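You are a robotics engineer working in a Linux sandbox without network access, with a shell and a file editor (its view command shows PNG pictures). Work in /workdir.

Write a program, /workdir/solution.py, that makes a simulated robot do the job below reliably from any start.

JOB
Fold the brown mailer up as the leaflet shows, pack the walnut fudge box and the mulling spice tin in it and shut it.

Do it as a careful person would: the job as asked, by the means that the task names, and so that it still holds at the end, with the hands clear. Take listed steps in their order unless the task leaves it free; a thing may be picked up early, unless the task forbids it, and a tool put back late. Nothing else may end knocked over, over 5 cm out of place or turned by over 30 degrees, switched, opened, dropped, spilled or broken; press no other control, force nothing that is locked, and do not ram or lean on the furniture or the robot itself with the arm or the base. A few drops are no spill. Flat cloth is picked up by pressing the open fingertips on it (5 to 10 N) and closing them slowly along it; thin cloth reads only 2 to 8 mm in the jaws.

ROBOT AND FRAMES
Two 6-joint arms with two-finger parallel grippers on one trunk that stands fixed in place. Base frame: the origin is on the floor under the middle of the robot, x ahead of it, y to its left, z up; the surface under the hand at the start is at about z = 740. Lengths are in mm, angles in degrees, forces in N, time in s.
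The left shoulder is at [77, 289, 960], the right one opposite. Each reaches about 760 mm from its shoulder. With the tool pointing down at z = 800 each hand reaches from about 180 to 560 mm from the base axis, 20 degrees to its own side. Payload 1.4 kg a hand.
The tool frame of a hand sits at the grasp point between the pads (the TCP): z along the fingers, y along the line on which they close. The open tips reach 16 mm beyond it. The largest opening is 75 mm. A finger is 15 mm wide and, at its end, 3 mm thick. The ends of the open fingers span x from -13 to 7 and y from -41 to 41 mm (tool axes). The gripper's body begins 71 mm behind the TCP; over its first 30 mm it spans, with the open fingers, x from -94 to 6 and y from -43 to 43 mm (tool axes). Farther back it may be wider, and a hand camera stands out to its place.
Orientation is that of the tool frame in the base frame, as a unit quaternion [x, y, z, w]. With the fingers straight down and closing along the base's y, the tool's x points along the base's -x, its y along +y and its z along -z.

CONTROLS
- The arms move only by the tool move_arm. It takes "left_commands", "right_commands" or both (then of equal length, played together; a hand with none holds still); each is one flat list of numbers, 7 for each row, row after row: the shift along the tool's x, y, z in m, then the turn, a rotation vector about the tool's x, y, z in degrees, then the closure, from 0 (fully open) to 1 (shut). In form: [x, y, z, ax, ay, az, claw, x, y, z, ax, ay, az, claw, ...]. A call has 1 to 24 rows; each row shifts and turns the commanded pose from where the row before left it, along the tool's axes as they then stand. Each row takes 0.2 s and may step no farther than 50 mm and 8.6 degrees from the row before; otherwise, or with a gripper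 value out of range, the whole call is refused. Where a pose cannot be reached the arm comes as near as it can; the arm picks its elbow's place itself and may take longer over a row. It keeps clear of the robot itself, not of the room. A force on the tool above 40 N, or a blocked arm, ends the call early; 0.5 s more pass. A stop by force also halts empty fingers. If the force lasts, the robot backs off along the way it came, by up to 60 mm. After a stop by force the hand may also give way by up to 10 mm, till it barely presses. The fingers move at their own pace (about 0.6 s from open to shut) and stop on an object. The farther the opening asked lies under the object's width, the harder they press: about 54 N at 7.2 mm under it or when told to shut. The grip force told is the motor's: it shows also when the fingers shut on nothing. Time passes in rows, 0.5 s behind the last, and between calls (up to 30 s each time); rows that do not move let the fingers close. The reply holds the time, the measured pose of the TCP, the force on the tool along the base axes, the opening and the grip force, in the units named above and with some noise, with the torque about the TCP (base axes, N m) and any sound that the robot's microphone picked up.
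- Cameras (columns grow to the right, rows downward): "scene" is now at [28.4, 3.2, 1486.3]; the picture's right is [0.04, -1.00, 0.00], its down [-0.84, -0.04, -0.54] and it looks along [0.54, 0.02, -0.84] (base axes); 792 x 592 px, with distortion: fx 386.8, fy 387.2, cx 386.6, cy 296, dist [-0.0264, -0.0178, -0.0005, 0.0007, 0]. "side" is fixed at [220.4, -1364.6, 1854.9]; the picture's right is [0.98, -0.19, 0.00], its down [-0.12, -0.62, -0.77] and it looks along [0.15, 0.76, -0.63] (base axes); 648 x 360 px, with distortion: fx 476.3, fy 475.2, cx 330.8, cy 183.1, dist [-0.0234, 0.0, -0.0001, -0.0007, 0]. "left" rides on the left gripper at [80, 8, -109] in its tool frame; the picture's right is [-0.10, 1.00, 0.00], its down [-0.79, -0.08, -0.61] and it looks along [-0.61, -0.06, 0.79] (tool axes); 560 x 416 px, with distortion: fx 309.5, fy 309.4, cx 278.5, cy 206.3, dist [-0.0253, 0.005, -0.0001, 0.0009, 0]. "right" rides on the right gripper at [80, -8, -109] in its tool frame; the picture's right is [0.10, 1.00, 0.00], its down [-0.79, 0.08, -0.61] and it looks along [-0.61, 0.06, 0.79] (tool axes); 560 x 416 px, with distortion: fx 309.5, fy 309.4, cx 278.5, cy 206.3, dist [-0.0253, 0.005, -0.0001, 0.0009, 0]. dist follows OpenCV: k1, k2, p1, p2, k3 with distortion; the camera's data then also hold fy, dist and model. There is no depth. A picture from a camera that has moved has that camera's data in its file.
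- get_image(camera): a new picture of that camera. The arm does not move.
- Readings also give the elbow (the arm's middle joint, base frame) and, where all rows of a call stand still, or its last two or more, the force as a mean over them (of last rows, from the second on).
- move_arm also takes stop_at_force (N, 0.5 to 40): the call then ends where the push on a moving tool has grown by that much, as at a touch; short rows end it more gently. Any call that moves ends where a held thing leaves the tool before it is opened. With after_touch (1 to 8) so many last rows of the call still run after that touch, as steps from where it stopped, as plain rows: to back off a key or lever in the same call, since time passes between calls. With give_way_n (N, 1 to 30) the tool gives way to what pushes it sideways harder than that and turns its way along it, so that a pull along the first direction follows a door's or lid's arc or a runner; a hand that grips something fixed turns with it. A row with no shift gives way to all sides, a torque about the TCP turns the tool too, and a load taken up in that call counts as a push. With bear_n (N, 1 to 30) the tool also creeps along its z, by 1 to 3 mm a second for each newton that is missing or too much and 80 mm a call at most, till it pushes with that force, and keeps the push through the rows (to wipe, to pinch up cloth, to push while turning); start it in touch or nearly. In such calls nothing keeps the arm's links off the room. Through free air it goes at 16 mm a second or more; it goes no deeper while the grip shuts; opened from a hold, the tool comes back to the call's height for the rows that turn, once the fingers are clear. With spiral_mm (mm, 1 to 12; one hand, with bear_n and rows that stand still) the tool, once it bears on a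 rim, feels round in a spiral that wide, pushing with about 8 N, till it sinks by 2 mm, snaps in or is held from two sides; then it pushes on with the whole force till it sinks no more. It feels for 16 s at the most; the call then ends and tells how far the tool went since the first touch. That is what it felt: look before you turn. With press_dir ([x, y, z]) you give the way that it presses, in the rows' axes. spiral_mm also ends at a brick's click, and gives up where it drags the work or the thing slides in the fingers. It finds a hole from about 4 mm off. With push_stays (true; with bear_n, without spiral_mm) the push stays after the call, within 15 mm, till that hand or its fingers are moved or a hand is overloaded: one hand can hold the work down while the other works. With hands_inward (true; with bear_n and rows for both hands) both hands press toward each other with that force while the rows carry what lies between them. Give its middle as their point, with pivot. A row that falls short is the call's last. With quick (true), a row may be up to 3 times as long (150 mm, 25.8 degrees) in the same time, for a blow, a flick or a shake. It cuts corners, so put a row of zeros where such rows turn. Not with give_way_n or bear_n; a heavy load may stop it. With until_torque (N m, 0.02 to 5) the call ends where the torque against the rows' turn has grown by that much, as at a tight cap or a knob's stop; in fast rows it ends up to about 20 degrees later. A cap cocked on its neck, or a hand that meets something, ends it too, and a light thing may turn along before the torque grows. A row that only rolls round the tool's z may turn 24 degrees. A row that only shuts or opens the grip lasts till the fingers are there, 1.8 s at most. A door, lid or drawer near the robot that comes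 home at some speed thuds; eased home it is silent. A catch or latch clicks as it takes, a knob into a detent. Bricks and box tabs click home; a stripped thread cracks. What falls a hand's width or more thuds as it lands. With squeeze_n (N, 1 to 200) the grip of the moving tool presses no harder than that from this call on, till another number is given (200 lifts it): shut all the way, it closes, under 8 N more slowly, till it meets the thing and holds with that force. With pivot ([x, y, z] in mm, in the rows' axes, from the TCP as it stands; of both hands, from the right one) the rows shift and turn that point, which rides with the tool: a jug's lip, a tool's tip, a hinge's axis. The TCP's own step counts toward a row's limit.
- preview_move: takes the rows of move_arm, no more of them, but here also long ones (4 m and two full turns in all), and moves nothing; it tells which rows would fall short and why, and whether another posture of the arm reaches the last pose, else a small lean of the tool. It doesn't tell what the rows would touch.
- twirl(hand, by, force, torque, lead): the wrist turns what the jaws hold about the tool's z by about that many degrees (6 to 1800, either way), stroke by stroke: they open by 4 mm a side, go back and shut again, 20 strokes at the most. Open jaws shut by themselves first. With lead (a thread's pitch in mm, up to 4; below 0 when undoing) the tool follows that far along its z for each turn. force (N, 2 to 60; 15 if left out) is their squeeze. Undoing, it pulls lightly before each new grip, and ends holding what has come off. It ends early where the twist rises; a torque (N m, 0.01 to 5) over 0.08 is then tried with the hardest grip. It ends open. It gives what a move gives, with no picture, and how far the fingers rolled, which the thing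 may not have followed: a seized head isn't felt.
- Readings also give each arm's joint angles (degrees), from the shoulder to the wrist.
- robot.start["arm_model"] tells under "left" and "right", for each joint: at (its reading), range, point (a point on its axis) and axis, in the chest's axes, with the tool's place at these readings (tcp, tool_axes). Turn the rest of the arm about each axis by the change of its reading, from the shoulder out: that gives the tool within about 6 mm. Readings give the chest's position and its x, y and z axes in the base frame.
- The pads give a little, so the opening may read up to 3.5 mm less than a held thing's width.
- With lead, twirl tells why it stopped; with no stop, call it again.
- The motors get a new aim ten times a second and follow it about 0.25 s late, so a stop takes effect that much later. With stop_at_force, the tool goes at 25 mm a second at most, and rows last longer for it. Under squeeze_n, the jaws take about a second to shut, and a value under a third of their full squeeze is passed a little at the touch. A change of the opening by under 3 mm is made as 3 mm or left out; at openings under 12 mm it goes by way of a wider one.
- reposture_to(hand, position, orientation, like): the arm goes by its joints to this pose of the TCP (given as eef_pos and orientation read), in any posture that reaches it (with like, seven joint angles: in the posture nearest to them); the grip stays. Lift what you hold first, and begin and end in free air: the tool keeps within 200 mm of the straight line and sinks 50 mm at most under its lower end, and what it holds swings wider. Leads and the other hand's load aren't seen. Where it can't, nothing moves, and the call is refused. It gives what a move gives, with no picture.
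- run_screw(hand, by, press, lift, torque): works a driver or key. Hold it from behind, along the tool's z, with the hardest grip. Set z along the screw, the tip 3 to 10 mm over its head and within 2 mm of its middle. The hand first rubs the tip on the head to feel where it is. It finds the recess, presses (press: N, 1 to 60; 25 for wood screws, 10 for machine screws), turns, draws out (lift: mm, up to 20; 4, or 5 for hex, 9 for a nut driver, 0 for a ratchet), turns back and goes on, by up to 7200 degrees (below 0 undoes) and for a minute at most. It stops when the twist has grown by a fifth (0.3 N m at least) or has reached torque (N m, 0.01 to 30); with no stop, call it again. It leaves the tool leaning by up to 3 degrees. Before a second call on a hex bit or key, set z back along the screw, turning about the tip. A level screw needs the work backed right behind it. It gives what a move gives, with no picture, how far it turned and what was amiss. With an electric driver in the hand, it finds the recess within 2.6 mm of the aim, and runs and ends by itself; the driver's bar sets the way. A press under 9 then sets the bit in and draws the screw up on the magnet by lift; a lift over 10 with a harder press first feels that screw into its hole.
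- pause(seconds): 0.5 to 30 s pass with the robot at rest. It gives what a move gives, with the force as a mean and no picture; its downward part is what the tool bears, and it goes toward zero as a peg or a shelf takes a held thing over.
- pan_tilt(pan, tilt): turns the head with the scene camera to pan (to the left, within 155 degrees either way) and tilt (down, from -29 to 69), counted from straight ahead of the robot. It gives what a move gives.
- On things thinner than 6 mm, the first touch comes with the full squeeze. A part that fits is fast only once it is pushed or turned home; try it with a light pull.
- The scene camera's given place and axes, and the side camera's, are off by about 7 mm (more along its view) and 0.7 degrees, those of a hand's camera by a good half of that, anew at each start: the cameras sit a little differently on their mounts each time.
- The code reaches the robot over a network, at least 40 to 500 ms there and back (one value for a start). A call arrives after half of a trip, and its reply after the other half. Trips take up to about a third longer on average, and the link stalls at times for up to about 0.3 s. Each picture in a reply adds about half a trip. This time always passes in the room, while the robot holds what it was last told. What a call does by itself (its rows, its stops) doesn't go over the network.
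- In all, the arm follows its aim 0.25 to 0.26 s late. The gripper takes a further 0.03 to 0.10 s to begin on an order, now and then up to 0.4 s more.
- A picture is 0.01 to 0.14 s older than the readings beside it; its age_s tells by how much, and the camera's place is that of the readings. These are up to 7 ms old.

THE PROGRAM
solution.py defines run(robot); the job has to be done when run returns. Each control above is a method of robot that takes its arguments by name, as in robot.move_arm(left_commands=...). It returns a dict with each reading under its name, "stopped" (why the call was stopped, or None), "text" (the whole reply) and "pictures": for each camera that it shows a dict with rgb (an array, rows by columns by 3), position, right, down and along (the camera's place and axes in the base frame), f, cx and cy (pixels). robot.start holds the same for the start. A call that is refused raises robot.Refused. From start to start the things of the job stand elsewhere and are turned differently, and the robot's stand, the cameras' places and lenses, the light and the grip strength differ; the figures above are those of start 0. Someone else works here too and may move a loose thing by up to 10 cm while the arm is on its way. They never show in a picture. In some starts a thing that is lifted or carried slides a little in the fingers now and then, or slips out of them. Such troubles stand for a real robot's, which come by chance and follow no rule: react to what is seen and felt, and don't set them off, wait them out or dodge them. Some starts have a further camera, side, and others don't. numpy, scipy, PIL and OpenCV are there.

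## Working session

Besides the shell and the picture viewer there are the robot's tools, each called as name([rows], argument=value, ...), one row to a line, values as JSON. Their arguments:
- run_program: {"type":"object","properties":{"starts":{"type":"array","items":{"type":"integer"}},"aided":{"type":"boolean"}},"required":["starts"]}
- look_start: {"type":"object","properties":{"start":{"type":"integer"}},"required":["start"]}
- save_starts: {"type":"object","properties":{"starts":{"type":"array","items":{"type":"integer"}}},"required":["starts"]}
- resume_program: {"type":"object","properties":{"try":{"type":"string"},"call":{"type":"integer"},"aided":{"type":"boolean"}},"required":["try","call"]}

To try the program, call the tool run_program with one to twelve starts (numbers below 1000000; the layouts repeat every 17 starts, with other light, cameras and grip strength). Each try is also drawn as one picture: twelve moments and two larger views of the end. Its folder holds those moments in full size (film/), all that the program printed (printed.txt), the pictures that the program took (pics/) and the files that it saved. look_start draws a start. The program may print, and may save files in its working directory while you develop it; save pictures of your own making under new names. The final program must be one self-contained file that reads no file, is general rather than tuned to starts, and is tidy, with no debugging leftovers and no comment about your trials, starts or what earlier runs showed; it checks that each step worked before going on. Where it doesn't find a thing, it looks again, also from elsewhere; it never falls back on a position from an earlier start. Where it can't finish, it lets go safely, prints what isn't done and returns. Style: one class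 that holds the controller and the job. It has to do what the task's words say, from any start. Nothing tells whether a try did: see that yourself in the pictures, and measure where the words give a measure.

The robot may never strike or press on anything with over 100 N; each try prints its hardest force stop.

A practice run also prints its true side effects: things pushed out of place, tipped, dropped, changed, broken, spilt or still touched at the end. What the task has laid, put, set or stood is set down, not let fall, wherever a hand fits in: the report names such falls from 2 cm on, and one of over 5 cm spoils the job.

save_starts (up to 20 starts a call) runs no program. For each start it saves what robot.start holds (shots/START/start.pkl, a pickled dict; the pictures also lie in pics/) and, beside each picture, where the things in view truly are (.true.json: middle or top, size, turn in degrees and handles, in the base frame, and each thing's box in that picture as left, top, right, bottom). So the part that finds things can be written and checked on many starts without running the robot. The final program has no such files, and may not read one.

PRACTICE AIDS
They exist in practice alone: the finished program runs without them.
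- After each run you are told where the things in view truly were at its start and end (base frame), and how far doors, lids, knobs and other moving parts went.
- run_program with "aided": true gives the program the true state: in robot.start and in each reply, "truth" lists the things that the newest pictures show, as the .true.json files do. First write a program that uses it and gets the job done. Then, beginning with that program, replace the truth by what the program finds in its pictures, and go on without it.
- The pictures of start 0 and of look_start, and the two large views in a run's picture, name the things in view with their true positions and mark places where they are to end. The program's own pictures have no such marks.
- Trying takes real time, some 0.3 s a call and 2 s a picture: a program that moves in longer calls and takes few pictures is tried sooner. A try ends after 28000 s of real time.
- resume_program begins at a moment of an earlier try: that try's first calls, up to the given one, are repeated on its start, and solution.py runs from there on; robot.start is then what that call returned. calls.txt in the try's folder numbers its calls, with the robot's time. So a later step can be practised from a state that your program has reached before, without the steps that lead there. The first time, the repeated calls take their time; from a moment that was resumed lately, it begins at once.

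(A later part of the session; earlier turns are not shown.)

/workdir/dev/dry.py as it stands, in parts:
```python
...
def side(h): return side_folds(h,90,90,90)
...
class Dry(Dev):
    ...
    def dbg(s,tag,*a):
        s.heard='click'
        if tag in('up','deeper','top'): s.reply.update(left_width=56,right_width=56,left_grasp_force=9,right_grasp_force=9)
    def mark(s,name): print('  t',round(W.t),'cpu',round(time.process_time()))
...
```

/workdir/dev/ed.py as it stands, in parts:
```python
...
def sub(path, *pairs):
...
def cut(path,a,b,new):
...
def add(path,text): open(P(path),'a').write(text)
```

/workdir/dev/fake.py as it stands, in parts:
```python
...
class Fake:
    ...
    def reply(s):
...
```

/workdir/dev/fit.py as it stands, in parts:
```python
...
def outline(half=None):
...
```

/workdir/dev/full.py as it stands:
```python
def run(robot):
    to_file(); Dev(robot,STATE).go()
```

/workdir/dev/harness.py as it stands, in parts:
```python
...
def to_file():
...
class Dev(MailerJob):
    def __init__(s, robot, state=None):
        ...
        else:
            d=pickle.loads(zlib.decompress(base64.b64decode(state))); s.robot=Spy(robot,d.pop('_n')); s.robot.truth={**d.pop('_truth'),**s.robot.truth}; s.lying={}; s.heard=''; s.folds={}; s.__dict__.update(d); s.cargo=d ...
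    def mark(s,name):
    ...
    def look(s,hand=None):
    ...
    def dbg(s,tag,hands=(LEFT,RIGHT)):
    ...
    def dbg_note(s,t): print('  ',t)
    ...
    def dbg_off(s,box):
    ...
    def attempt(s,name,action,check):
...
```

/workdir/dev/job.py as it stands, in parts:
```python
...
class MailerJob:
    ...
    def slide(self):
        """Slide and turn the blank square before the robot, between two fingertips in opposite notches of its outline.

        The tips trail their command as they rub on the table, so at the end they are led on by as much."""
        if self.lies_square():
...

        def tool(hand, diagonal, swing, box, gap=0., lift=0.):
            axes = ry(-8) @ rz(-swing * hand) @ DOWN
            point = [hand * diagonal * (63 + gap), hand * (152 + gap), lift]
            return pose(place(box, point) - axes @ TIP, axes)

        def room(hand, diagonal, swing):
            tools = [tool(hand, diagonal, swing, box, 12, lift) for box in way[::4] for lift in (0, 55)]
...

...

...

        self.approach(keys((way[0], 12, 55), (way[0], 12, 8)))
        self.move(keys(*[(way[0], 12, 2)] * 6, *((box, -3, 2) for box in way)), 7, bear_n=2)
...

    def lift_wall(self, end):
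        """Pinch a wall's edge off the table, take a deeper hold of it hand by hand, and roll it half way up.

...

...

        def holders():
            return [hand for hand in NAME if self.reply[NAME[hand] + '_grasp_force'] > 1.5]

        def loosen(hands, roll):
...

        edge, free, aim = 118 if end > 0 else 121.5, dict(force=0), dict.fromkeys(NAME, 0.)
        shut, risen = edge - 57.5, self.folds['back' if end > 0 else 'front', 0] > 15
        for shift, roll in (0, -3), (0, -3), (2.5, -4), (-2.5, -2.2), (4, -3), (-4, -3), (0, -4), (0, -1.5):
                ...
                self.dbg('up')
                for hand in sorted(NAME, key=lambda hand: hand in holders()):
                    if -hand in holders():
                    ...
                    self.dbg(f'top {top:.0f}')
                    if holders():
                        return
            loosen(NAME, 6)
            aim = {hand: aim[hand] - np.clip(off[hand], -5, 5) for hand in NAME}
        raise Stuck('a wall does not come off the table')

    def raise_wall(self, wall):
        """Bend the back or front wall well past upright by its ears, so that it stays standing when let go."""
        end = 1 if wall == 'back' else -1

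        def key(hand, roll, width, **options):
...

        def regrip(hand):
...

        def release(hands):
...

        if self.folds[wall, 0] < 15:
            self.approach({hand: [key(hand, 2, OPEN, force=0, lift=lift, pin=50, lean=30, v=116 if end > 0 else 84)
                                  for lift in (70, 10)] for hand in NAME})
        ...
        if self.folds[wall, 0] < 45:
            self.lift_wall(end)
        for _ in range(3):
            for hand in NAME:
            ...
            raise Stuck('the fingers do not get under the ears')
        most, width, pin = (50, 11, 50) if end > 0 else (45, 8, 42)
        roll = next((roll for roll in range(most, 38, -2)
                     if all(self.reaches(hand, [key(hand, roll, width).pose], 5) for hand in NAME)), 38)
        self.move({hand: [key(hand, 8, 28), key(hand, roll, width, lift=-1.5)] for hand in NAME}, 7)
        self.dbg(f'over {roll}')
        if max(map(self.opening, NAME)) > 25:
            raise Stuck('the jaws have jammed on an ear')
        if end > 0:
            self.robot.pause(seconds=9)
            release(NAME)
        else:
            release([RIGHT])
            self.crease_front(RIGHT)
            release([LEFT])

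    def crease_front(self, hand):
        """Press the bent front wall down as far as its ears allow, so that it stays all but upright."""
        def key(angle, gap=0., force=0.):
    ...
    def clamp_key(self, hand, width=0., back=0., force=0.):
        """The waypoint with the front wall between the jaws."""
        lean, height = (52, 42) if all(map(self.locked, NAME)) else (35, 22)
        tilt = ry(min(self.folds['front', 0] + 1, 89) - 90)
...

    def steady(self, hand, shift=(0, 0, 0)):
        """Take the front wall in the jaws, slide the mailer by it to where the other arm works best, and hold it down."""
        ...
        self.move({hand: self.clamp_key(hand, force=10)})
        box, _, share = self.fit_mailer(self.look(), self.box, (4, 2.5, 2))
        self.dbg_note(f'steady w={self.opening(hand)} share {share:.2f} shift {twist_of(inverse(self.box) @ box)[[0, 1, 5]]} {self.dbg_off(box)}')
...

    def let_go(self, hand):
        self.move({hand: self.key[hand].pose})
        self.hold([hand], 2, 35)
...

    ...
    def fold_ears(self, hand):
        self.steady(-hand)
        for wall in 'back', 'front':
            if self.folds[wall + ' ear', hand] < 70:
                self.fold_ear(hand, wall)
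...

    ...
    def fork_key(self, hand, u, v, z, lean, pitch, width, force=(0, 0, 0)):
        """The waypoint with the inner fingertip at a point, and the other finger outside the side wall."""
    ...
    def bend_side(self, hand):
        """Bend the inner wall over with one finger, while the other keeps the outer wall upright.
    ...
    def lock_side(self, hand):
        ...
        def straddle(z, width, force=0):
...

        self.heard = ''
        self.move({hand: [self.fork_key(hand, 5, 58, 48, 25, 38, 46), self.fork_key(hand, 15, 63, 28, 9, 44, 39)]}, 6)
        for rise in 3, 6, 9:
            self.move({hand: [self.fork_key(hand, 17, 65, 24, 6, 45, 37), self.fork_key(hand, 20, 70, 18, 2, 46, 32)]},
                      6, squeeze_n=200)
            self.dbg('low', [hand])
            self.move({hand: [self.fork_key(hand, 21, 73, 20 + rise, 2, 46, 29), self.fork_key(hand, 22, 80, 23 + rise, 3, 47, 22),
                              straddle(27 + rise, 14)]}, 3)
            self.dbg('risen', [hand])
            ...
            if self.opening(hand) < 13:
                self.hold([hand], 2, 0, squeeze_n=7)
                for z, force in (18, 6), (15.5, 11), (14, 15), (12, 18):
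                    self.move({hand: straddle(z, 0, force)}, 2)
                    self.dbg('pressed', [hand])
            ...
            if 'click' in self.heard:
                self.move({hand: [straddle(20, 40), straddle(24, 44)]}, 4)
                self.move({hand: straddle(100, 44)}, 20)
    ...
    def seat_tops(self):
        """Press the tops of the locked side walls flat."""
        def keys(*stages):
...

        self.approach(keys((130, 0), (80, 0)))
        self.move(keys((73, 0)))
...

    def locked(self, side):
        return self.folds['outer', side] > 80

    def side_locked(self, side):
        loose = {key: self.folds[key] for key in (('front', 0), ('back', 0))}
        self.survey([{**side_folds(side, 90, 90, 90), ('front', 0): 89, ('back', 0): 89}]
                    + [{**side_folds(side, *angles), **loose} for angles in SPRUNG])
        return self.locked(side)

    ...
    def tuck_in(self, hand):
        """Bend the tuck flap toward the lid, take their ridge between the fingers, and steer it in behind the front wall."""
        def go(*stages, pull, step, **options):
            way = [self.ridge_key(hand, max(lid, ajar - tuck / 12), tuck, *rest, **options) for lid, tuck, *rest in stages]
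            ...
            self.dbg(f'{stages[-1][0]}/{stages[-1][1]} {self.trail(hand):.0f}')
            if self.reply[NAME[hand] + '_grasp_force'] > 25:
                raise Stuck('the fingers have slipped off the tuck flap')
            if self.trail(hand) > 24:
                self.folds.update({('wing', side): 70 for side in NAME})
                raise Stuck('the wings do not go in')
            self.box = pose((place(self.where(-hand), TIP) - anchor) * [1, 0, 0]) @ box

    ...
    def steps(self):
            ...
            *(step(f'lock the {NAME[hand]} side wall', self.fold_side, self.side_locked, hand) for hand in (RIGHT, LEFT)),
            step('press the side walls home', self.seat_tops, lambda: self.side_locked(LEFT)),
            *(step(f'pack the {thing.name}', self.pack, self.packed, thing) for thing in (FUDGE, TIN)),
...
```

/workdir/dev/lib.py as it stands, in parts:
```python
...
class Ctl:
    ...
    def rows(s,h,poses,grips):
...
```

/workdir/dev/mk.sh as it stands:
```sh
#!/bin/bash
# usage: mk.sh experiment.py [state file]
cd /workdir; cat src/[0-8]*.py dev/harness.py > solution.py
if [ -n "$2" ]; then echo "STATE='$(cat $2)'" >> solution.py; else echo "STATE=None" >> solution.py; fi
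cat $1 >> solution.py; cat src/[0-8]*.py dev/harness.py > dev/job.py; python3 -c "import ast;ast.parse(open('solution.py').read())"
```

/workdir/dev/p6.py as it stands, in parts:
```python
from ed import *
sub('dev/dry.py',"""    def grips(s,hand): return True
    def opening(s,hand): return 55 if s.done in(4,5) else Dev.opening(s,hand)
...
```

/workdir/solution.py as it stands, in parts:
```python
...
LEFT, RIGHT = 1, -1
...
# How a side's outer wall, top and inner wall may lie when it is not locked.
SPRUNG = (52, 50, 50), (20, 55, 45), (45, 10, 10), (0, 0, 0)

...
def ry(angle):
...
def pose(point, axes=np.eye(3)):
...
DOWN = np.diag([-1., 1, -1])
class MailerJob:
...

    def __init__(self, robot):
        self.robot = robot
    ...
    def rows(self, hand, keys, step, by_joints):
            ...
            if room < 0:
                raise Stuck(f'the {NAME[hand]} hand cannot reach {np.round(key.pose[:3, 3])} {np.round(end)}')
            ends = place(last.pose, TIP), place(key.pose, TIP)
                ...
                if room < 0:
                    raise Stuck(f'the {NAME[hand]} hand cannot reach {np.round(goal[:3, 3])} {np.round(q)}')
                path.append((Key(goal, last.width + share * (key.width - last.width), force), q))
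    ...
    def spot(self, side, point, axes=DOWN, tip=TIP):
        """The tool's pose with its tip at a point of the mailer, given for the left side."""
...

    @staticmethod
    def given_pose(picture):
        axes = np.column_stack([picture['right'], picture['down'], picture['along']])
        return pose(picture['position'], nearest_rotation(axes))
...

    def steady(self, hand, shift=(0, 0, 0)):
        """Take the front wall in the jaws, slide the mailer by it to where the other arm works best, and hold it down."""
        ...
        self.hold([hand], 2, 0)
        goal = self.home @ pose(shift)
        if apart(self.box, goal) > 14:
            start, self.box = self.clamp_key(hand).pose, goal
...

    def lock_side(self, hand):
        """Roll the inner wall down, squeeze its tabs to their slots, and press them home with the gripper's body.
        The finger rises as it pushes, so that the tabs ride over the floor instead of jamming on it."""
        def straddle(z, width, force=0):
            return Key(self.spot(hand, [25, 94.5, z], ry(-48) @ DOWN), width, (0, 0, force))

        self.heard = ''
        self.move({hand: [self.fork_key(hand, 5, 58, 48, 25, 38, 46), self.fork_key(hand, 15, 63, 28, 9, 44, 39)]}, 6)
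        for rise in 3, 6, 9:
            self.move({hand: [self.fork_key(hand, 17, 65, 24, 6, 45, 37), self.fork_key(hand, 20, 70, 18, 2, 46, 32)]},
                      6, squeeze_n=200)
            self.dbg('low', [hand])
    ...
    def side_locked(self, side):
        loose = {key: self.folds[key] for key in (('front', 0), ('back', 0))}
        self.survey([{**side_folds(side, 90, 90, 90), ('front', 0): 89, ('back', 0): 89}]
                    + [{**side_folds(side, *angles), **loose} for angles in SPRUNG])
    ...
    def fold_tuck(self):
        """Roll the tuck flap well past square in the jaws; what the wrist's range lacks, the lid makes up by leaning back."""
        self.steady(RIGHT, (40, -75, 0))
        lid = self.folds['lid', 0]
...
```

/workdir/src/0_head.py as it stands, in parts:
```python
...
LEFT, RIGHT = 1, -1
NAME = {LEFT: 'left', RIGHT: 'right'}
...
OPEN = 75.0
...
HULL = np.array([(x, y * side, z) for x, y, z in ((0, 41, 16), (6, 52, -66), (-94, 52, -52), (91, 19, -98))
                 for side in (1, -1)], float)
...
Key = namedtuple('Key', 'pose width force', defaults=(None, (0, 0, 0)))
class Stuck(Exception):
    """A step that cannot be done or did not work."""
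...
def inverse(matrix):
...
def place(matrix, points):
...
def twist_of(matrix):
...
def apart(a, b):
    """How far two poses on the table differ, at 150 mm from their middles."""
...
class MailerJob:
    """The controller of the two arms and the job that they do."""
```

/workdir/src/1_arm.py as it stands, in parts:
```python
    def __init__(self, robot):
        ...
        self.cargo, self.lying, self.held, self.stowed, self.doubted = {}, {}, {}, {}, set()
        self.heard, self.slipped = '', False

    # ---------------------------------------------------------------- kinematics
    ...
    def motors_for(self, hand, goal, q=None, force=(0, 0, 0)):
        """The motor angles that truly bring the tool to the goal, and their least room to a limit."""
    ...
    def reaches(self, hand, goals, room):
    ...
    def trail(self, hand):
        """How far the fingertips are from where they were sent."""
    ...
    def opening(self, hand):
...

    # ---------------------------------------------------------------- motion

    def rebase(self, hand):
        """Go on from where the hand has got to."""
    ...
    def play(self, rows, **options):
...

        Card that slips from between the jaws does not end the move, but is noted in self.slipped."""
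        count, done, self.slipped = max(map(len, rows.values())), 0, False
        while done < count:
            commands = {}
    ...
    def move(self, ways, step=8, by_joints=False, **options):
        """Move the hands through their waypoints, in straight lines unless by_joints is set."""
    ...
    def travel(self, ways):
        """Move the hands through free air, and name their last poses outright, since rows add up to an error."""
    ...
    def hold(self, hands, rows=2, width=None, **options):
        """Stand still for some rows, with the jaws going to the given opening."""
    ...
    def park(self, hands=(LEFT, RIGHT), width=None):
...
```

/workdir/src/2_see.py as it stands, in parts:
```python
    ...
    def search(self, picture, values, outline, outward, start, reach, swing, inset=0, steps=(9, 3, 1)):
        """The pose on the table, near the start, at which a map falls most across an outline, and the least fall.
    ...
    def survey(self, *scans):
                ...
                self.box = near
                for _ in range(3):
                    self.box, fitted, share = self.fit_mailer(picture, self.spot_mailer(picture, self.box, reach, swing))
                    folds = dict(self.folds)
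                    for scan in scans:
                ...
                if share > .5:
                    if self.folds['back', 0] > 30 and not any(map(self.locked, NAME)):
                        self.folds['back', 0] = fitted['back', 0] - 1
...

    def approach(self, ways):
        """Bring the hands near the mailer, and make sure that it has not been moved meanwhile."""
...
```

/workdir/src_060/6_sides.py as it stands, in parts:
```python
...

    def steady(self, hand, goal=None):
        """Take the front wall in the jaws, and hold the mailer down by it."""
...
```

```bash
cd /workdir; cp -r src src_075; cd dev; cat > /tmp/e.py <<'EOF'
from ed import *
sub('1',"        self.heard, self.slipped = '', False\n","        self.heard, self.clicked = '', set()\n",
'''
        Card that slips from between the jaws does not end the move, but is noted in self.slipped."""
        count, done, self.slipped = max(map(len, rows.values())), 0, False''','''
        What slips from between the jaws does not end the move; the steps feel for that themselves."""
        count, done = max(map(len, rows.values())), 0''',
"self.slipped, done = True, done + int(re.search(r'in row (\\d+)', text)[1])","done += int(re.search(r'in row (\\d+)', text)[1])",
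"    # ---------------------------------------------------------------- motion","""    def squeeze(self, hand):
        return self.reply[NAME[hand] + '_grasp_force']

    # ---------------------------------------------------------------- motion""")
sub('2',"not any(map(self.locked, NAME))","not any(map(self.stands, NAME))",
"    def approach(self, ways):",'''    def refit(self):
        """Follow the small shifts that the mailer makes under the hands."""
        box, _, share = self.fit_mailer(self.look(), self.box)
        self.dbg_note(f'refit {share:.2f} shift {twist_of(inverse(self.box) @ box)[[0, 1, 5]]} {self.dbg_off(box)}')
        if share > .35:
            self.box = box

    def approach(self, ways):''')
# slide
sub('4','''        """Slide and turn the blank square before the robot, between two fingertips in opposite notches of its outline.

''','''        """Slide and turn the blank square before the robot, with a fingertip in a notch of its outline on either side.

''',"def tool(hand, diagonal, swing, box, gap=0., lift=0.):","def tool(hand, end, swing, box, gap=0., lift=0.):",
"[hand * diagonal * (63 + gap),","[end * (63 + gap),")
cut('4',"        def room(hand, diagonal, swing):","        self.approach(keys((way[0], 12, 55)",'''        def room(hand, end, swing):
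            tools = [tool(hand, end, swing, box, 12, lift) for box in way[::4] for lift in (0, 55)]
            return min(min(self.motors_for(hand, at)[1], (place(at, HULL)[:, 0].min() - 165) / 2) for at in tools)

        def keys(*stages):
            return {hand: [Key(tool(hand, end, swings[hand, end], *stage), 0) for stage in stages] for hand, end in notches}

        swings = {notch: max((0, 30, 60, 80), key=lambda swing: min(room(*notch, swing), 12))
                  for notch in product(NAME, (1, -1))}
        pairs = [(-1, -1)] if self.folds['back', 0] > 15 else [(1, -1), (-1, 1)]
        notches = max((list(zip(NAME, ends)) for ends in pairs),
                      key=lambda pair: min(room(*notch, swings[notch]) for notch in pair))
''')
sub('5',"if self.reply[NAME[hand] + '_grasp_force'] > 1.5]","if self.squeeze(hand) > 1.5]",
"def lift_wall(self, end):","def lift_wall(self, wall):",
"        edge, free, aim = 118","        end = 1 if wall == 'back' else -1\n        edge, free, aim = 118",
"self.folds['back' if end > 0 else 'front', 0] > 15","self.folds[wall, 0] > 15",
"for hand in sorted(NAME, key=lambda hand: hand in holders()):","for hand in sorted(NAME, key=self.squeeze):",
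"""                    if holders():
                        return
            loosen(NAME, 6)
""","""                    if holders():
                        self.folds[wall, 0] = top + 15
                        return
            loosen(NAME, 6)
            self.refit()
""",
"            self.lift_wall(end)\n","            self.lift_wall(wall)\n",
"""        if self.folds[wall, 0] < 15:
            self.approach(""","""        if self.folds['front', 0] < 15 and apart(self.box, self.bench) > 45:
            self.slide()
            self.park()
            self.survey()
        if self.folds[wall, 0] < 15:
            self.approach(""")
cut('5',"        for _ in range(3):\n            for hand in NAME:\n                regrip","        if end > 0:\n            self.robot.pause",'''        most, width, pin = (50, 11, 50) if end > 0 else (45, 8, 42)
        roll = next((roll for roll in range(most, 38, -2)
                     if all(self.reaches(hand, [key(hand, roll, width).pose], 5) for hand in NAME)), 38)
        for _ in range(3):
            self.refit()
            for hand in sorted(NAME, key=self.squeeze):
                regrip(hand)
            if max(map(self.opening, NAME)) < 50:
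                self.move({hand: [key(hand, 8, 28), key(hand, roll, width, lift=-1.5)] for hand in NAME}, 7)
                self.dbg(f'over {roll}')
                break
            self.move({hand: key(hand, 34, self.opening(hand), ask=42) for hand in NAME}, 7)
            self.dbg('stroke')
        if max(map(self.opening, NAME)) > 25:
            release(NAME)
            raise Stuck('the jaws have jammed on an ear')
''')
sub('6',"if all(map(self.locked, NAME))","if all(map(self.stands, NAME))")
cut('6',"        box, _, share = self.fit_mailer(self.look(), self.box, (4, 2.5, 2))","\n    def let_go","        self.refit()\n")
sub('6',"""        self.heard = ''
        self.move({hand: [self.fork_key(hand, 5, 58, 48, 25, 38, 46), self.fork_key(hand, 15, 63, 28, 9, 44, 39)]}, 6)
        for rise in 3, 6, 9:
""","""        if self.stands(hand):
            self.travel({hand: straddle(100, 44)})
            self.move({hand: straddle(30, 44)}, 12)
        else:
            self.move({hand: [self.fork_key(hand, 5, 58, 48, 25, 38, 46), self.fork_key(hand, 15, 63, 28, 9, 44, 39)]}, 6)
        for rise in 3, 6, 6, 9:
""","straddle(27 + rise, 14)","straddle(27 + rise, 17)",
"""                self.hold([hand], 2, 0, squeeze_n=7)
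                for z""","""                self.hold([hand], 2, 0, squeeze_n=7)
            if self.squeeze(hand) < 20:
                for z""",
"straddle(24, 44)]}, 4)","straddle(24, 44)]}, 4, squeeze_n=200)",
'''        """Press the tops of the locked side walls flat."""''','''        """Press the tops of the side walls flat, after locking anew any that has sprung open."""''',
"""        self.approach(keys((130, 0), (80, 0)))""","""        for hand in set(NAME) - self.clicked:
            self.attempt(f'lock the {NAME[hand]} side wall', partial(self.fold_side, hand), partial(self.side_locked, hand))
        self.approach(keys((130, 0), (80, 0)))""",
"""        self.steady(-hand)
        self.bend_side(hand)
        if not self.locked(-hand):""","""        self.heard = ''
        self.steady(-hand)
        if not self.stands(hand):
            self.bend_side(hand)
        if -hand not in self.clicked:""",
"    def locked(self, side):","    def stands(self, side):",
"""    def side_locked(self, side):
""",'''    def side_locked(self, side):
        """Whether a side wall stands, and its tabs have been heard to click home."""
''',
"        return self.locked(side)","""        if not self.stands(side):
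            self.clicked.discard(side)
        elif 'click' in self.heard:
            self.clicked.add(side)
        self.heard = ''
        return side in self.clicked""")
sub('7',"""            if self.reply[NAME[hand] + '_grasp_force'] > 25:
                raise Stuck('the fingers have slipped off the tuck flap')
            if self.trail(hand) > 24:
                self.folds.update({('wing', side): 70 for side in NAME})
                raise Stuck('the wings do not go in')
""","""            if self.squeeze(hand) > 25:
                give_up('the fingers have slipped off the tuck flap')
            if self.trail(hand) > 24:
                self.folds.update({('wing', side): 70 for side in NAME})
                give_up('the wings do not go in')
""","""        def go(*stages, pull, step, **options):""","""        def give_up(reason):
            self.rebase(hand)
            self.hold([hand], 4, OPEN)
            raise Stuck(reason)

        def go(*stages, pull, step, **options):""")
sub('8',"lambda: self.side_locked(LEFT))","lambda: all(map(self.side_locked, NAME)))")
sub('dev/harness.py',"s.heard='';","s.heard=''; s.clicked=set();")
sub('dev/dry.py',"if tag in('up','deeper','top'):","if tag in('up','deeper','top'):")
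EOF
PYTHONPATH=.:$PYTHONPATH python3 /tmp/e.py; cd /workdir; grep -n "slipped\b" src/*.py | cut -c1-120; grep -n "locked(" src/*.py | grep -v side_locked; dev/mk.sh dev/full.py; cd dev; timeout 500 python3 dry.py 4 | sed 's/survey [0-9.]* *//g' | cut -c1-500; cat go.sh
```

```text
src/7_lid.py:59:        """Whether a thing shows in the mailer and, if it has slipped from the jaws on its way there, no
src/7_lid.py:168:                give_up('the fingers have slipped off the tuck flap')
4 | | | | | back=65 | front=87 | front=92 back=64 feL=88 beL=88 | back=66 feR=88 beR=88 | front=89 back=89 outerR=90 | outerL=90 | | | | | tuck=66 | wingL=96 | wingR=96 | lid=90 tuck=90 | LOG 1:1 2:1 3:1 4:1 5:1 6:1 7:1 8:1 9:1 10:1 11:1 12:1 13:1 14:1 15:1 16:1 17:1 t 702.2 | LOG  done 17 t 702.2 | sim | 702
#!/bin/bash
# go.sh RUNsSTART STATE LAST : build for a resume, and tell the call number
d=$(ls -d /workdir/runs/${1/s/_start}); (echo "LAST=$3"; cat /workdir/dev/s4.py; [ -n "$4" ] && echo "$4") > /workdir/tmp/x.py
/workdir/dev/mk.sh tmp/x.py $d/state_$2.txt; echo $(basename $d) $(grep -h "^== $2:" $d/log.txt $d/printed.txt 2>/dev/null)
```

```bash
cd /workdir/dev; cat > /tmp/e.py <<'EOF'
from ed import *
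sub('6',"            if self.squeeze(hand) < 20:","            if self.opening(hand) < 13 and self.squeeze(hand) < 20:")
EOF
PYTHONPATH=.:$PYTHONPATH python3 /tmp/e.py; cd /workdir; cat dev/s4.py; cat > tmp/x.py <<EOF
STATES={350:('$(cat runs/075_start43/state_5.txt)',5,10),606:('$(cat runs/075_start46/state_9.txt)',8,11)}
def run(robot):
    to_file(); st,done,last=STATES[min(STATES,key=lambda t:abs(t-robot.start['time_s']))]
    j=Dev(robot,st); j.done=done; j.go(last)
EOF
dev/mk.sh tmp/x.py
```

```text
def run(robot):
    to_file(); Dev(robot,STATE).go(LAST)
```

resume_program(try="075_start43", call=181, aided=true)

```text
start 43: the program ran to its end; ended at 757 s after 189 calls; force stops 0; side effects: none; picture: runs/076_start43/film.png
truly, at the start (base frame, mm): brown mailer middle [405.0, -68.0, 741.0], turned -94.0 degrees; walnut fudge box middle [436.0, 265.0, 750.0], turned -119.0 degrees; brown mailer inside top [409.0, -68.0, 743.0], turned -94.0 degrees; mulling spice tin middle [462.0, -382.0, 749.0], turned -77.0 degrees; brown mailer left front ear middle [324.0, 59.0, 741.0], turned to -0.0 degrees (shut 90.0, open 0.0); brown mailer left outer wall middle [414.0, 61.0, 741.0], turned to -0.0 degrees (shut 90.0, open 0.0); brown mailer left wall top middle [416.0, 96.0, 741.0], turned to 0.0 degrees (shut 90.0, open 0.0); brown mailer front wall middle [315.0, -62.0, 741.0], turned to 0.0 degrees (shut 90.0, open 0.0); brown mailer left inner wall middle [418.0, 130.0, 741.0], turned to 0.0 degrees (shut 90.0, open 0.0); brown mailer left back ear middle [502.0, 47.0, 741.0], turned to 0.0 degrees (shut 90.0, open 0.0); brown mailer right front ear middle [307.0, -183.0, 741.0], turned to -0.0 degrees (shut 90.0, open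 0.0); brown mailer back wall middle [495.0, -74.0, 741.0], turned to -0.0 degrees (shut 90.0, open 0.0); brown mailer right inner wall middle [391.0, -267.0, 741.0], turned to 0.0 degrees (shut 90.0, open 0.0); brown mailer right outer wall middle [396.0, -198.0, 741.0], turned to -0.0 degrees (shut 90.0, open 0.0); brown mailer right wall top middle [393.0, -233.0, 741.0], turned to 0.0 degrees (shut 90.0, open 0.0); brown mailer left lid wing middle [592.0, 29.0, 741.0], turned to 0.0 degrees (shut 90.0, open 0.0)
truly, at the end (base frame, mm): brown mailer middle [401.0, -4.0, 741.0], turned -90.0 degrees; walnut fudge box middle [350.0, 374.0, 750.0], turned -179.0 degrees; brown mailer inside top [405.0, -4.0, 743.0], turned -90.0 degrees; mulling spice tin middle [462.0, -382.0, 749.0], turned -77.0 degrees; brown mailer left lid wing middle [467.0, 105.0, 863.0], turned to -20.2 degrees (shut 90.0, open 0.0); brown mailer left wall top middle [400.0, 91.0, 805.0], turned to 89.9 degrees (shut 90.0, open 0.0); brown mailer right lid wing middle [463.0, -114.0, 863.0], turned to -7.2 degrees (shut 90.0, open 0.0); brown mailer left front ear middle [367.0, 90.0, 772.0], turned to 89.5 degrees (shut 90.0, open 0.0); brown mailer right wall top middle [402.0, -100.0, 805.0], turned to 81.2 degrees (shut 90.0, open 0.0); brown mailer left outer wall middle [400.0, 94.0, 773.0], turned to 89.6 degrees (shut 90.0, open 0.0); brown mailer right front ear middle [368.0, -100.0, 772.0], turned to 89.5 degrees (shut 90.0, open 0.0); brown mailer left inner wall middle [400.0, 87.0, 774.0], turned to 89.5 degrees (shut 90.0, open 0.0); brown mailer right outer wall middle [402.0, -103.0, 773.0], turned to 89.6 degrees (shut 90.0, open 0.0); brown mailer right inner wall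 middle [401.0, -96.0, 775.0], turned to 98.1 degrees (shut 90.0, open 0.0); brown mailer left back ear middle [432.0, 91.0, 771.0], turned to 89.5 degrees (shut 90.0, open 0.0); brown mailer right back ear middle [434.0, -99.0, 771.0], turned to 89.5 degrees (shut 90.0, open 0.0)
truly, parts that move: brown mailer left front ear turns from 90 (shut) to 0 (open) degrees: -0 at the start, -11.6 to 156.6 on the way, 89.5 at the end; brown mailer left outer wall turns from 90 (shut) to 0 (open) degrees: -0 at the start, -3.6 to 90.4 on the way, 89.6 at the end; brown mailer left wall top turns from 90 (shut) to 0 (open) degrees: 0 at the start, 0 to 99 on the way, 89.9 at the end; brown mailer front wall turns from 90 (shut) to 0 (open) degrees: 0 at the start, -0.3 to 140.3 on the way, 89.2 at the end; brown mailer left inner wall turns from 90 (shut) to 0 (open) degrees: 0 at the start, 0 to 103.7 on the way, 89.5 at the end; brown mailer left back ear turns from 90 (shut) to 0 (open) degrees: 0 at the start, -2.7 to 152.4 on the way, 89.5 at the end; brown mailer right front ear turns from 90 (shut) to 0 (open) degrees: -0 at the start, -8.4 to 158 on the way, 89.5 at the end; brown mailer back wall turns from 90 (shut) to 0 (open) degrees: -0 at the start, -0 to 123.4 on the way, 90.5 at the end
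LOG  done 10 t 757.1
```

resume_program(try="075_start46", call=328, aided=true)

```text
start 46: the program ran to its end; ended at 764 s after 81 calls; force stops 1, the hardest at 47 N; side effects: none; picture: runs/077_start46/film.png
truly, at the start (base frame, mm): brown mailer middle [325.0, 164.0, 741.0], turned -85.0 degrees; walnut fudge box middle [372.0, 461.0, 750.0], turned -97.0 degrees; brown mailer inside top [329.0, 165.0, 743.0], turned -85.0 degrees; mulling spice tin middle [345.0, -169.0, 749.0], turned -118.0 degrees; brown mailer left wall top middle [311.0, 329.0, 741.0], turned to 0.0 degrees (shut 90.0, open 0.0); brown mailer right front ear middle [247.0, 36.0, 741.0], turned to -0.0 degrees (shut 90.0, open 0.0); brown mailer left outer wall middle [314.0, 294.0, 741.0], turned to -0.0 degrees (shut 90.0, open 0.0); brown mailer left inner wall middle [308.0, 363.0, 741.0], turned to 0.0 degrees (shut 90.0, open 0.0); brown mailer right wall top middle [339.0, 0.0, 741.0], turned to 0.0 degrees (shut 90.0, open 0.0); brown mailer right inner wall middle [342.0, -34.0, 741.0], turned to 0.0 degrees (shut 90.0, open 0.0); brown mailer right outer wall middle [336.0, 35.0, 741.0], turned to -0.0 degrees (shut 90.0, open 0.0); brown mailer left front ear middle [226.0, 277.0, 741.0], turned to -0.0 degrees (shut 90.0, open 0.0); brown mailer left back ear middle [403.0, 293.0, 741.0], turned to 0.0 degrees (shut 90.0, open 0.0); brown mailer right back ear middle [424.0, 51.0, 741.0], turned to 0.0 degrees (shut 90.0, open 0.0); brown mailer front wall middle [235.0, 157.0, 741.0], turned to 0.0 degrees (shut 90.0, open 0.0); brown mailer back wall middle [415.0, 172.0, 741.0], turned to -0.0 degrees (shut 90.0, open 0.0)
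truly, at the end (base frame, mm): brown mailer middle [384.0, 70.0, 742.0], turned -92.0 degrees; walnut fudge box middle [372.0, 461.0, 750.0], turned -97.0 degrees; brown mailer inside top [388.0, 69.0, 743.0], turned -92.0 degrees; mulling spice tin middle [360.0, -394.0, 749.0], turned -179.0 degrees; brown mailer left inner wall middle [391.0, 269.0, 742.0], turned to 0.0 degrees (shut 90.0, open 0.0); brown mailer left wall top middle [390.0, 234.0, 742.0], turned to 0.4 degrees (shut 90.0, open 0.0); brown mailer left front ear middle [351.0, 166.0, 774.0], turned to 88.6 degrees (shut 90.0, open 0.0); brown mailer left outer wall middle [388.0, 199.0, 741.0], turned to -0.0 degrees (shut 90.0, open 0.0); teal t-shirt middle [556.0, -429.0, 774.0], its own corners (two of the hem, then the upper outer ends) [[557.0, -498.0, 742.0], [557.0, -441.0, 741.0], [650.0, -401.0, 741.0], [475.0, -488.0, 745.0]], the middle of its top edge [562.0, -338.0, 741.0], 21% lying open; brown mailer left lid wing middle [495.0, 176.0, 853.0], turned to -8.4 degrees (shut 90.0, open 0.0); brown mailer left back ear middle [433.0, 166.0, 779.0], turned to 83.2 degrees (shut 90.0, open 0.0); brown mailer right inner wall middle [378.0, -93.0, 789.0], turned to 61.3 degrees (shut 90.0, open 0.0); brown mailer front wall middle [322.0, 72.0, 773.0], turned to 83.9 degrees (shut 90.0, open 0.0); brown mailer right wall top middle [378.0, -93.0, 756.0], turned to 22.2 degrees (shut 90.0, open 0.0); brown mailer lid middle [487.0, 66.0, 854.0], turned to -0.3 degrees (shut 90.0, open 0.0); brown mailer tuck flap middle [519.0, 65.0, 933.0], turned to -0.0 degrees (shut 90.0, open 0.0)
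truly, parts that move: brown mailer left wall top turns from 90 (shut) to 0 (open) degrees: 0 at the start, 0 to 0.5 on the way, 0.4 at the end; brown mailer right front ear turns from 90 (shut) to 0 (open) degrees: -0 at the start, -9.8 to 159.6 on the way, 88.7 at the end; brown mailer left outer wall turns from 90 (shut) to 0 (open) degrees: -0 at the start, -0.1 to 3 on the way, -0 at the end; brown mailer left inner wall turns from 90 (shut) to 0 (open) degrees: 0 at the start, 0 to 0 on the way, 0 at the end; brown mailer right wall top turns from 90 (shut) to 0 (open) degrees: 0 at the start, -0.8 to 90.9 on the way, 22.2 at the end; brown mailer right inner wall turns from 90 (shut) to 0 (open) degrees: 0 at the start, 0 to 111.7 on the way, 61.3 at the end; brown mailer right outer wall turns from 90 (shut) to 0 (open) degrees: -0 at the start, -0.3 to 90.4 on the way, 11.6 at the end; brown mailer left front ear turns from 90 (shut) to 0 (open) degrees: -0 at the start, -12.5 to 160 on the way, 88.6 at the end
LOG  done 8 t 763.7
```

```bash
cd /workdir; grep -v drift runs/077_start46/log.txt | cut -c1-190 | head -48; grep -h "refit\|risen\|heard\|shut" runs/076_start43/log.txt | cut -c1-120 | head -12
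```

```text
## lock the right side wall
   refit 0.65 shift [-3.1 -0.2 -0.4] off[-2.1  0.6 -0.2]
346 clamped box[401, 2, 4, 0] bw=72 fw=84 lbe=89 lfe=88 llw=-8 rbe=86 rfe=89 riw=64 | l[21,93,19.4] F[-1,0,-1] w2 g31
347 propped bw=74 | l[21,91,18.3] F[-1,0,11] w2 g30
348 eased bw=68 | l[22,94,21.7] F[-3,1,1] w2 g32
  [352] stopped in row 4 (right hand): the held thing left the tool
353 low box[398, 33, -1, 1] lbe=98 rbe=39 riw=55 rwt=61 | r[25,-124,15.6]/[25,-158,18.1] F[0,-10,6] w32 g5
  [354] stopped in row 2 (right hand): the held thing left the tool
  [355] stopped in row 4 (right hand): the held thing left the tool
356 risen box[395, 36, -1, 1] rbe=61 riw=52 row=4 rwt=56 | r[24,-143,19.6]/[25,-161,21.3] F[-1,-5,1] w16 g4
357 shut box[394, 38, -1, 1] lbe=100 riw=40 row=2 | r[24,-160,20.0] F[-1,-8,0] w2 g60
359 pressed riw=100 rwt=-0 | r[25,-163,11.5] F[-9,-9,28] w3 g10
360 pressed  | r[25,-162,10.1] F[-4,-6,34] w3 g11
  [362] stopped in row 4 (right hand): the held thing left the tool
363 low box[393, 36, -2, 0] rbe=75 riw=74 rwt=51 | r[28,-127,12.0]/[29,-160,14.3] F[-3,-8,7] w30 g5
364 risen box[393, 39, -3, 1] riw=59 row=5 rwt=47 | r[29,-143,20.5]/[30,-161,22.1] F[-2,-6,3] w16 g4
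365 shut box[392, 41, -2, 1] riw=49 row=3 | r[28,-161,20.9] F[-1,-8,1] w2 g53
367 pressed riw=100 row=0 rwt=-0 | r[28,-163,12.0] F[-7,-7,26] w3 g9
368 pressed  | r[28,-163,9.4] F[-6,-7,35] w3 g10
  [370] stopped in row 4 (right hand): the held thing left the tool
371 low box[393, 39, -2, 0] riw=79 rwt=47 | r[28,-127,11.6]/[30,-162,13.6] F[-3,-8,7] w32 g4
  [372] stopped in row 6 (right hand): the held thing left the tool
373 risen riw=66 rlw=-11 row=6 rwt=39 | r[30,-142,21.7]/[32,-162,23.2] F[-2,-7,0] w18 g4
374 shut box[392, 41, -3, 1] riw=58 | r[31,-152,22.3]/[32,-163,23.4] F[-2,-8,0] w8 g7
376 pressed riw=104 row=1 rwt=-0 | r[32,-155,10.7]/[33,-165,12.0] F[-7,-7,26] w8 g6
377 pressed  | r[33,-155,9.1]/[34,-165,10.4] F[-13,-7,32] w8 g6
  [379] stopped in row 4 (right hand): the held thing left the tool
380 low box[391, 38, -3, 0] riw=78 rwt=47 | r[32,-127,12.2]/[34,-161,14.0] F[-6,-9,8] w31 g5
  [381] stopped in row 8 (right hand): the held thing left the tool
382 risen box[390, 40, -3, 0] riw=65 row=9 rwt=36 | r[33,-144,24.7]/[35,-162,26.3] F[-2,-8,3] w16 g4
383 shut riw=55 | r[35,-159,25.7] F[-1,-8,3] w5 g7
385 pressed riw=101 row=0 rwt=-0 | r[35,-162,11.6] F[-6,-8,20] w5 g8
386 pressed  | r[40,-161,10.9] F[-6,-8,28] w5 g8
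lock the right side wall: the tabs do not click home
  [388] stopped in row 1 (right hand): the held thing left the tool
399 true box[384, 70, -2, 0] lbe=83 riw=61 rwt=22 survey 0.42 off[-1.3 -7.6 -0.6] front=89 back=89 feL=88 feR=88 beL=88 beR=88 outerR=20
399 true  survey 0.42 off[-1.3 -7.6 -0.6]
404 true  survey 0.12 off[ 19.8 -45.9  17.7] outerR=90
404 true  survey 0.06 off[ 69.3  16.8 -90.4] outerR=52
409 true  survey 0.09 off[ -4.2 -43.8  25.3] outerR=90
409 true  survey 0.13 off[ -9.4 -38.7  20.8]
STUCK the mailer is not in sight
LOG 1:1 2:1 3:1 4:1 5:1 6:1 7:1 8:1 9:1 t 763.7
   refit 0.53 shift [ 1.2 -0.2  0. ] off[ 1.7 -0.2 -0.9]
   refit 0.77 shift [-0.2 -2.2 -0.2] off[ 1.7 -0.3 -0.2]
   refit 0.78 shift [-1.2  0.   0.1] off[ 1.3 -0.8 -0.1]
   refit 0.77 shift [0.4 0.4 0.2] off[ 0.9 -1.  -1. ]
316 risen box[406, -5, 3, 0] lbe=89 riw=99 row=89 rwt=72 | r[13,-82,25.3]/[12,-101,25.0] F[0,0,-1] w17 g1
317 shut riw=111 rwt=69 | r[13,-89,24.6]/[13,-100,24.6] F[-1,0,0] w8 g59
  [320] heard: click, click
   refit 0.65 shift [ 0.6 -1.1  0.2] off[ 2.4 -0.2 -0.8]
354 risen liw=95 lwt=76 | l[22,101,24.5]/[22,83,24.9] F[1,-2,-2] w16 g7
355 shut liw=104 | l[22,101,24.3]/[22,90,24.2] F[0,0,0] w9 g59
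  [357] heard: click, click
```

```bash
cd /workdir/dev; cat > /tmp/e.py <<'EOF'
from ed import *
sub('6',"def steady(self, hand, shift=(0, 0, 0)):","def steady(self, hand, goal=None):",
"        goal = self.home @ pose(shift)\n","        goal = self.home if goal is None else goal\n",
'''        def straddle(z, width, force=0):
            return Key(self.spot(hand, [25, 94.5, z], ry(-48) @ DOWN), width, (0, 0, force))

        if self.stands(hand):
            self.travel({hand: straddle(100, 44)})
            self.move({hand: straddle(30, 44)}, 12)
        else:
''','''        straddle = partial(self.straddle_key, hand)
        if not self.stands(hand):
''',"    def lock_side(self, hand):",'''    def straddle_key(self, hand, z, width, force=0):
        """The waypoint with a side wall between the jaws, and the gripper's body over its top."""
        return Key(self.spot(hand, [25, 94.5, z], ry(-48) @ DOWN), width, (0, 0, force))

    def catch_side(self, hand):
        """Take a side wall that stands without being locked between the jaws, before it can spring open."""
        self.approach({hand: [self.straddle_key(hand, z, 50) for z in (130, 100)]})
        self.move({hand: [self.straddle_key(hand, 36, 50), self.straddle_key(hand, 30, 20)]}, 10, squeeze_n=200)
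        self.dbg('caught', [hand])

    def lock_side(self, hand):''',
"""        self.steady(-hand)
        if not self.stands(hand):
            self.bend_side(hand)
""","""        if self.stands(hand):
            self.catch_side(hand)
            self.steady(-hand, self.box)
        else:
            self.steady(-hand)
            self.bend_side(hand)
""",
"        loose = {key: self.folds[key] for key in (('front', 0), ('back', 0))}\n",
"        loose = {} if self.stands(-side) else {('front', 0): 85, ('back', 0): 68}\n")
sub('7',"self.steady(RIGHT, (40, -75, 0))","self.steady(RIGHT, self.home @ pose([40, -75, 0]))")
sub('0',"SPRUNG = (52, 50, 50), (20, 55, 45), (45, 10, 10), (0, 0, 0)","SPRUNG = (48, 50, 62), (20, 55, 45), (10, 22, 60), (45, 10, 10), (0, 0, 0)")
EOF
PYTHONPATH=.:$PYTHONPATH python3 /tmp/e.py; cd /workdir; dev/mk.sh tmp/x.py; grep -c catch_side solution.py
```

```text
2
```

resume_program(try="075_start46", call=328, aided=true)

```text
start 46: the program ran to its end; ended at 767 s after 105 calls; force stops 0; side effects: none; picture: runs/078_start46/film.png
truly, at the start (base frame, mm): brown mailer middle [325.0, 164.0, 741.0], turned -85.0 degrees; walnut fudge box middle [372.0, 461.0, 750.0], turned -97.0 degrees; brown mailer inside top [329.0, 165.0, 743.0], turned -85.0 degrees; mulling spice tin middle [345.0, -169.0, 749.0], turned -118.0 degrees; brown mailer left wall top middle [311.0, 329.0, 741.0], turned to 0.0 degrees (shut 90.0, open 0.0); brown mailer right front ear middle [247.0, 36.0, 741.0], turned to -0.0 degrees (shut 90.0, open 0.0); brown mailer left outer wall middle [314.0, 294.0, 741.0], turned to -0.0 degrees (shut 90.0, open 0.0); brown mailer left inner wall middle [308.0, 363.0, 741.0], turned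 to 0.0 degrees (shut 90.0, open 0.0); brown mailer right wall top middle [339.0, 0.0, 741.0], turned to 0.0 degrees (shut 90.0, open 0.0); brown mailer right inner wall middle [342.0, -34.0, 741.0], turned to 0.0 degrees (shut 90.0, open 0.0); brown mailer right outer wall middle [336.0, 35.0, 741.0], turned to -0.0 degrees (shut 90.0, open 0.0); brown mailer left front ear middle [226.0, 277.0, 741.0], turned to -0.0 degrees (shut 90.0, open 0.0); brown mailer left back ear middle [403.0, 293.0, 741.0], turned to 0.0 degrees (shut 90.0, open 0.0); brown mailer right back ear middle [424.0, 51.0, 741.0], turned to 0.0 degrees (shut 90.0, open 0.0); brown mailer front wall middle [235.0, 157.0, 741.0], turned to 0.0 degrees (shut 90.0, open 0.0); brown mailer back wall middle [415.0, 172.0, 741.0], turned to -0.0 degrees (shut 90.0, open 0.0)
truly, at the end (base frame, mm): brown mailer middle [402.0, -5.0, 741.0], turned -89.0 degrees; walnut fudge box middle [372.0, 461.0, 750.0], turned -97.0 degrees; brown mailer inside top [406.0, -5.0, 743.0], turned -89.0 degrees; mulling spice tin middle [360.0, -394.0, 749.0], turned -179.0 degrees; teal t-shirt middle [556.0, -429.0, 774.0], its own corners (two of the hem, then the upper outer ends) [[557.0, -498.0, 742.0], [557.0, -441.0, 741.0], [650.0, -401.0, 741.0], [475.0, -488.0, 745.0]], the middle of its top edge [562.0, -338.0, 741.0], 21% lying open; brown mailer left lid wing middle [465.0, 106.0, 863.0], turned to -8.4 degrees (shut 90.0, open 0.0); brown mailer right lid wing middle [469.0, -114.0, 863.0], turned to -10.8 degrees (shut 90.0, open 0.0); brown mailer left wall top middle [401.0, 90.0, 804.0], turned to 90.7 degrees (shut 90.0, open 0.0); brown mailer right wall top middle [404.0, -100.0, 804.0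], turned to 92.9 degrees (shut 90.0, open 0.0); brown mailer left front ear middle [368.0, 90.0, 772.0], turned to 89.5 degrees (shut 90.0, open 0.0); brown mailer left outer wall middle [401.0, 94.0, 773.0], turned to 89.6 degrees (shut 90.0, open 0.0); brown mailer right outer wall middle [404.0, -103.0, 773.0], turned to 89.6 degrees (shut 90.0, open 0.0); brown mailer left inner wall middle [401.0, 87.0, 773.0], turned to 88.7 degrees (shut 90.0, open 0.0); brown mailer right inner wall middle [404.0, -96.0, 773.0], turned to 86.5 degrees (shut 90.0, open 0.0); brown mailer left back ear middle [434.0, 91.0, 772.0], turned to 89.5 degrees (shut 90.0, open 0.0); brown mailer right back ear middle [437.0, -100.0, 772.0], turned to 89.5 degrees (shut 90.0, open 0.0)
truly, parts that move: brown mailer left wall top turns from 90 (shut) to 0 (open) degrees: 0 at the start, 0 to 99.5 on the way, 90.7 at the end; brown mailer right front ear turns from 90 (shut) to 0 (open) degrees: -0 at the start, -0 to -0 on the way, -0 at the end; brown mailer left outer wall turns from 90 (shut) to 0 (open) degrees: -0 at the start, -0 to 90.4 on the way, 89.6 at the end; brown mailer left inner wall turns from 90 (shut) to 0 (open) degrees: 0 at the start, 0 to 103.1 on the way, 88.7 at the end; brown mailer right wall top turns from 90 (shut) to 0 (open) degrees: 0 at the start, 0 to 94 on the way, 92.9 at the end; brown mailer right inner wall turns from 90 (shut) to 0 (open) degrees: 0 at the start, 0 to 115.5 on the way, 86.5 at the end; brown mailer right outer wall turns from 90 (shut) to 0 (open) degrees: -0 at the start, -0 to 90.4 on the way, 89.6 at the end; brown mailer left front ear turns from 90 (shut) to 0 (open) degrees: -0 at the start, -0 to 90.9 on the way, 89.5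 at the end
LOG  done 11 t 767.1
```

```bash
cd /workdir; cd dev; cat > /tmp/e.py <<'EOF'
from ed import *
sub('1',"""raise Stuck(f'the {NAME[hand]} hand cannot reach {np.round(key.pose[:3, 3])} {np.round(end)}')""","""raise Stuck(f'the {NAME[hand]} hand cannot reach its goal')""",
"""raise Stuck(f'the {NAME[hand]} hand cannot reach {np.round(goal[:3, 3])} {np.round(q)}')""","""raise Stuck(f'the {NAME[hand]} hand cannot follow its way')""")
EOF
PYTHONPATH=.:$PYTHONPATH python3 /tmp/e.py; cat > final.py <<'EOF'
"""build the final solution.py from src/, and report leftovers"""
import glob,re,ast,os
os.chdir('/workdir')
s=''.join(open(f).read().rstrip('\n')+'\n'+('' if f.endswith('0_head.py') else '') for f in sorted(glob.glob('src/[0-8]*.py')))
s=''.join(l for l in s.splitlines(True) if not re.match(r'\s*self\.(dbg|show)',l))
s=re.sub(r'(?<!\n)\n(    # -----)',r'\n\n\1',s)
s=re.sub(r'(?<!\n)\n(    (?:def |@static))',lambda m:'\n\n'+m[1],s).replace('@staticmethod\n\n','@staticmethod\n')
s+='\n\ndef run(robot):\n    MailerJob(robot).run()\n'
open('solution.py','w').write(s)
t=ast.parse(s)
assert 'dbg' not in s
for i,l in enumerate(s.split('\n'),1):
    if len(l)>120: print('long',i,len(l),l.strip()[:60])
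words=re.findall(r'\w+',s)
for n in ast.walk(t):
    if isinstance(n,ast.FunctionDef):
        if words.count(n.name)<2 and n.name!='__init__': print('unused def',n.name)
        loads={x.id for x in ast.walk(n) if isinstance(x,ast.Name) and isinstance(x.ctx,ast.Load)}
        for x in ast.walk(n):
            name=x.id if isinstance(x,ast.Name) else x.arg if isinstance(x,ast.arg) else None
            if name and name not in loads and name not in('_','self'): print('unused var',n.name,name)
    if isinstance(n,ast.alias) and words.count((n.asname or n.name).split('.')[0])<2: print('unused import',n.name)
    if isinstance(n,ast.Attribute) and isinstance(n.ctx,ast.Store) and words.count(n.attr)<2: print('unused attr',n.attr)
for n in t.body:
    if isinstance(n,ast.Assign):
        for x in ast.walk(n.targets[0]):
            if isinstance(x,ast.Name) and words.count(x.id)<2: print('unused const',x.id)
print(len(s.split('\n')),'lines')
EOF
python3 final.py
```

```text
long 404 124 np.abs(end - start).max() / 5 * by_joints, np.linalg.norm((k
long 450 127 ways = {hand: Key(goal, width) for hand, goal in goals.items
long 531 123 inside, outside = (self.sample(picture, values, place(at, ou
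long 611 122 points = place(pose([*x[:2], 0], rz(x[2])), on_panels({**fol
long 677 121 """Find the mailer anew. Each scan lists changes to its fold
long 685 121 self.box, fitted, share = self.fit_mailer(picture, self.spot
long 814 121 for goal in [goal for goal in goals if goal[0, 3] > 260 and 
long 851 121 self.travel({hand: [Key(above(hand, 75, 20), OPEN), above(ha
long 935 124 return {hand: [Key(tool(hand, end, swings[hand, end], *stage
long 945 123 self.move({hand: [self.key[hand]] * 2 + [pose(trail) @ self.
long 964 123 While it lies low, the jaws are never asked to shut so far t
long 970 123 return end * place(inverse(self.box) @ self.where(hand), [5,
long 983 123 (min(roll, 8), OPEN, 0, dict(free, lift=5)), (2, OPEN, 0, di
long 994 121 self.move(keys(NAME, (4, 67, 1, dict(ask=shut - 5 * risen)),
long 1003 132 self.move(keys(NAME, (top / 2, 64, 2, dict(ask=shut - 3)), (
long 1025 125 self.move({hand: [key(hand, min(roll, 44), 30), key(hand, mi
long 1026 123 key(hand, 38, 66, force=0, lift=7, pin=pin)] for hand in han
long 1037 121 self.approach({hand: [key(hand, 20, OPEN, force=0, lift=lift
long 1094 122 """Take the front wall in the jaws, slide the mailer by it t
long 1181 124 self.move({hand: [self.fork_key(hand, 0, v, z, 55, 25, OPEN)
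long 1200 122 self.move({hand: [self.fork_key(hand, 5, 58, 48, 25, 38, 46)
long 1204 131 self.move({hand: [self.fork_key(hand, 21, 73, 20 + rise, 2, 
long 1228 124 self.attempt(f'lock the {NAME[hand]} side wall', partial(sel
long 1361 123 folds = dict(back=90, lid=np.interp(angle, [0, 25, 55, 95, 1
long 1397 126 """Roll the tuck flap well past square in the jaws; what the
long 1401 128 most = next((angle for angle in range(110, 96, -2) if self.r
long 1420 123 """The waypoint with the front finger on the tuck flap, and 
long 1436 125 """Bend the tuck flap toward the lid, take their ridge betwe
long 1443 123 way = [self.ridge_key(hand, max(lid, ajar - tuck / 12), tuck
long 1527 122 *(step(f'lock the {NAME[hand]} side wall', self.fold_side, s
1563 lines
```

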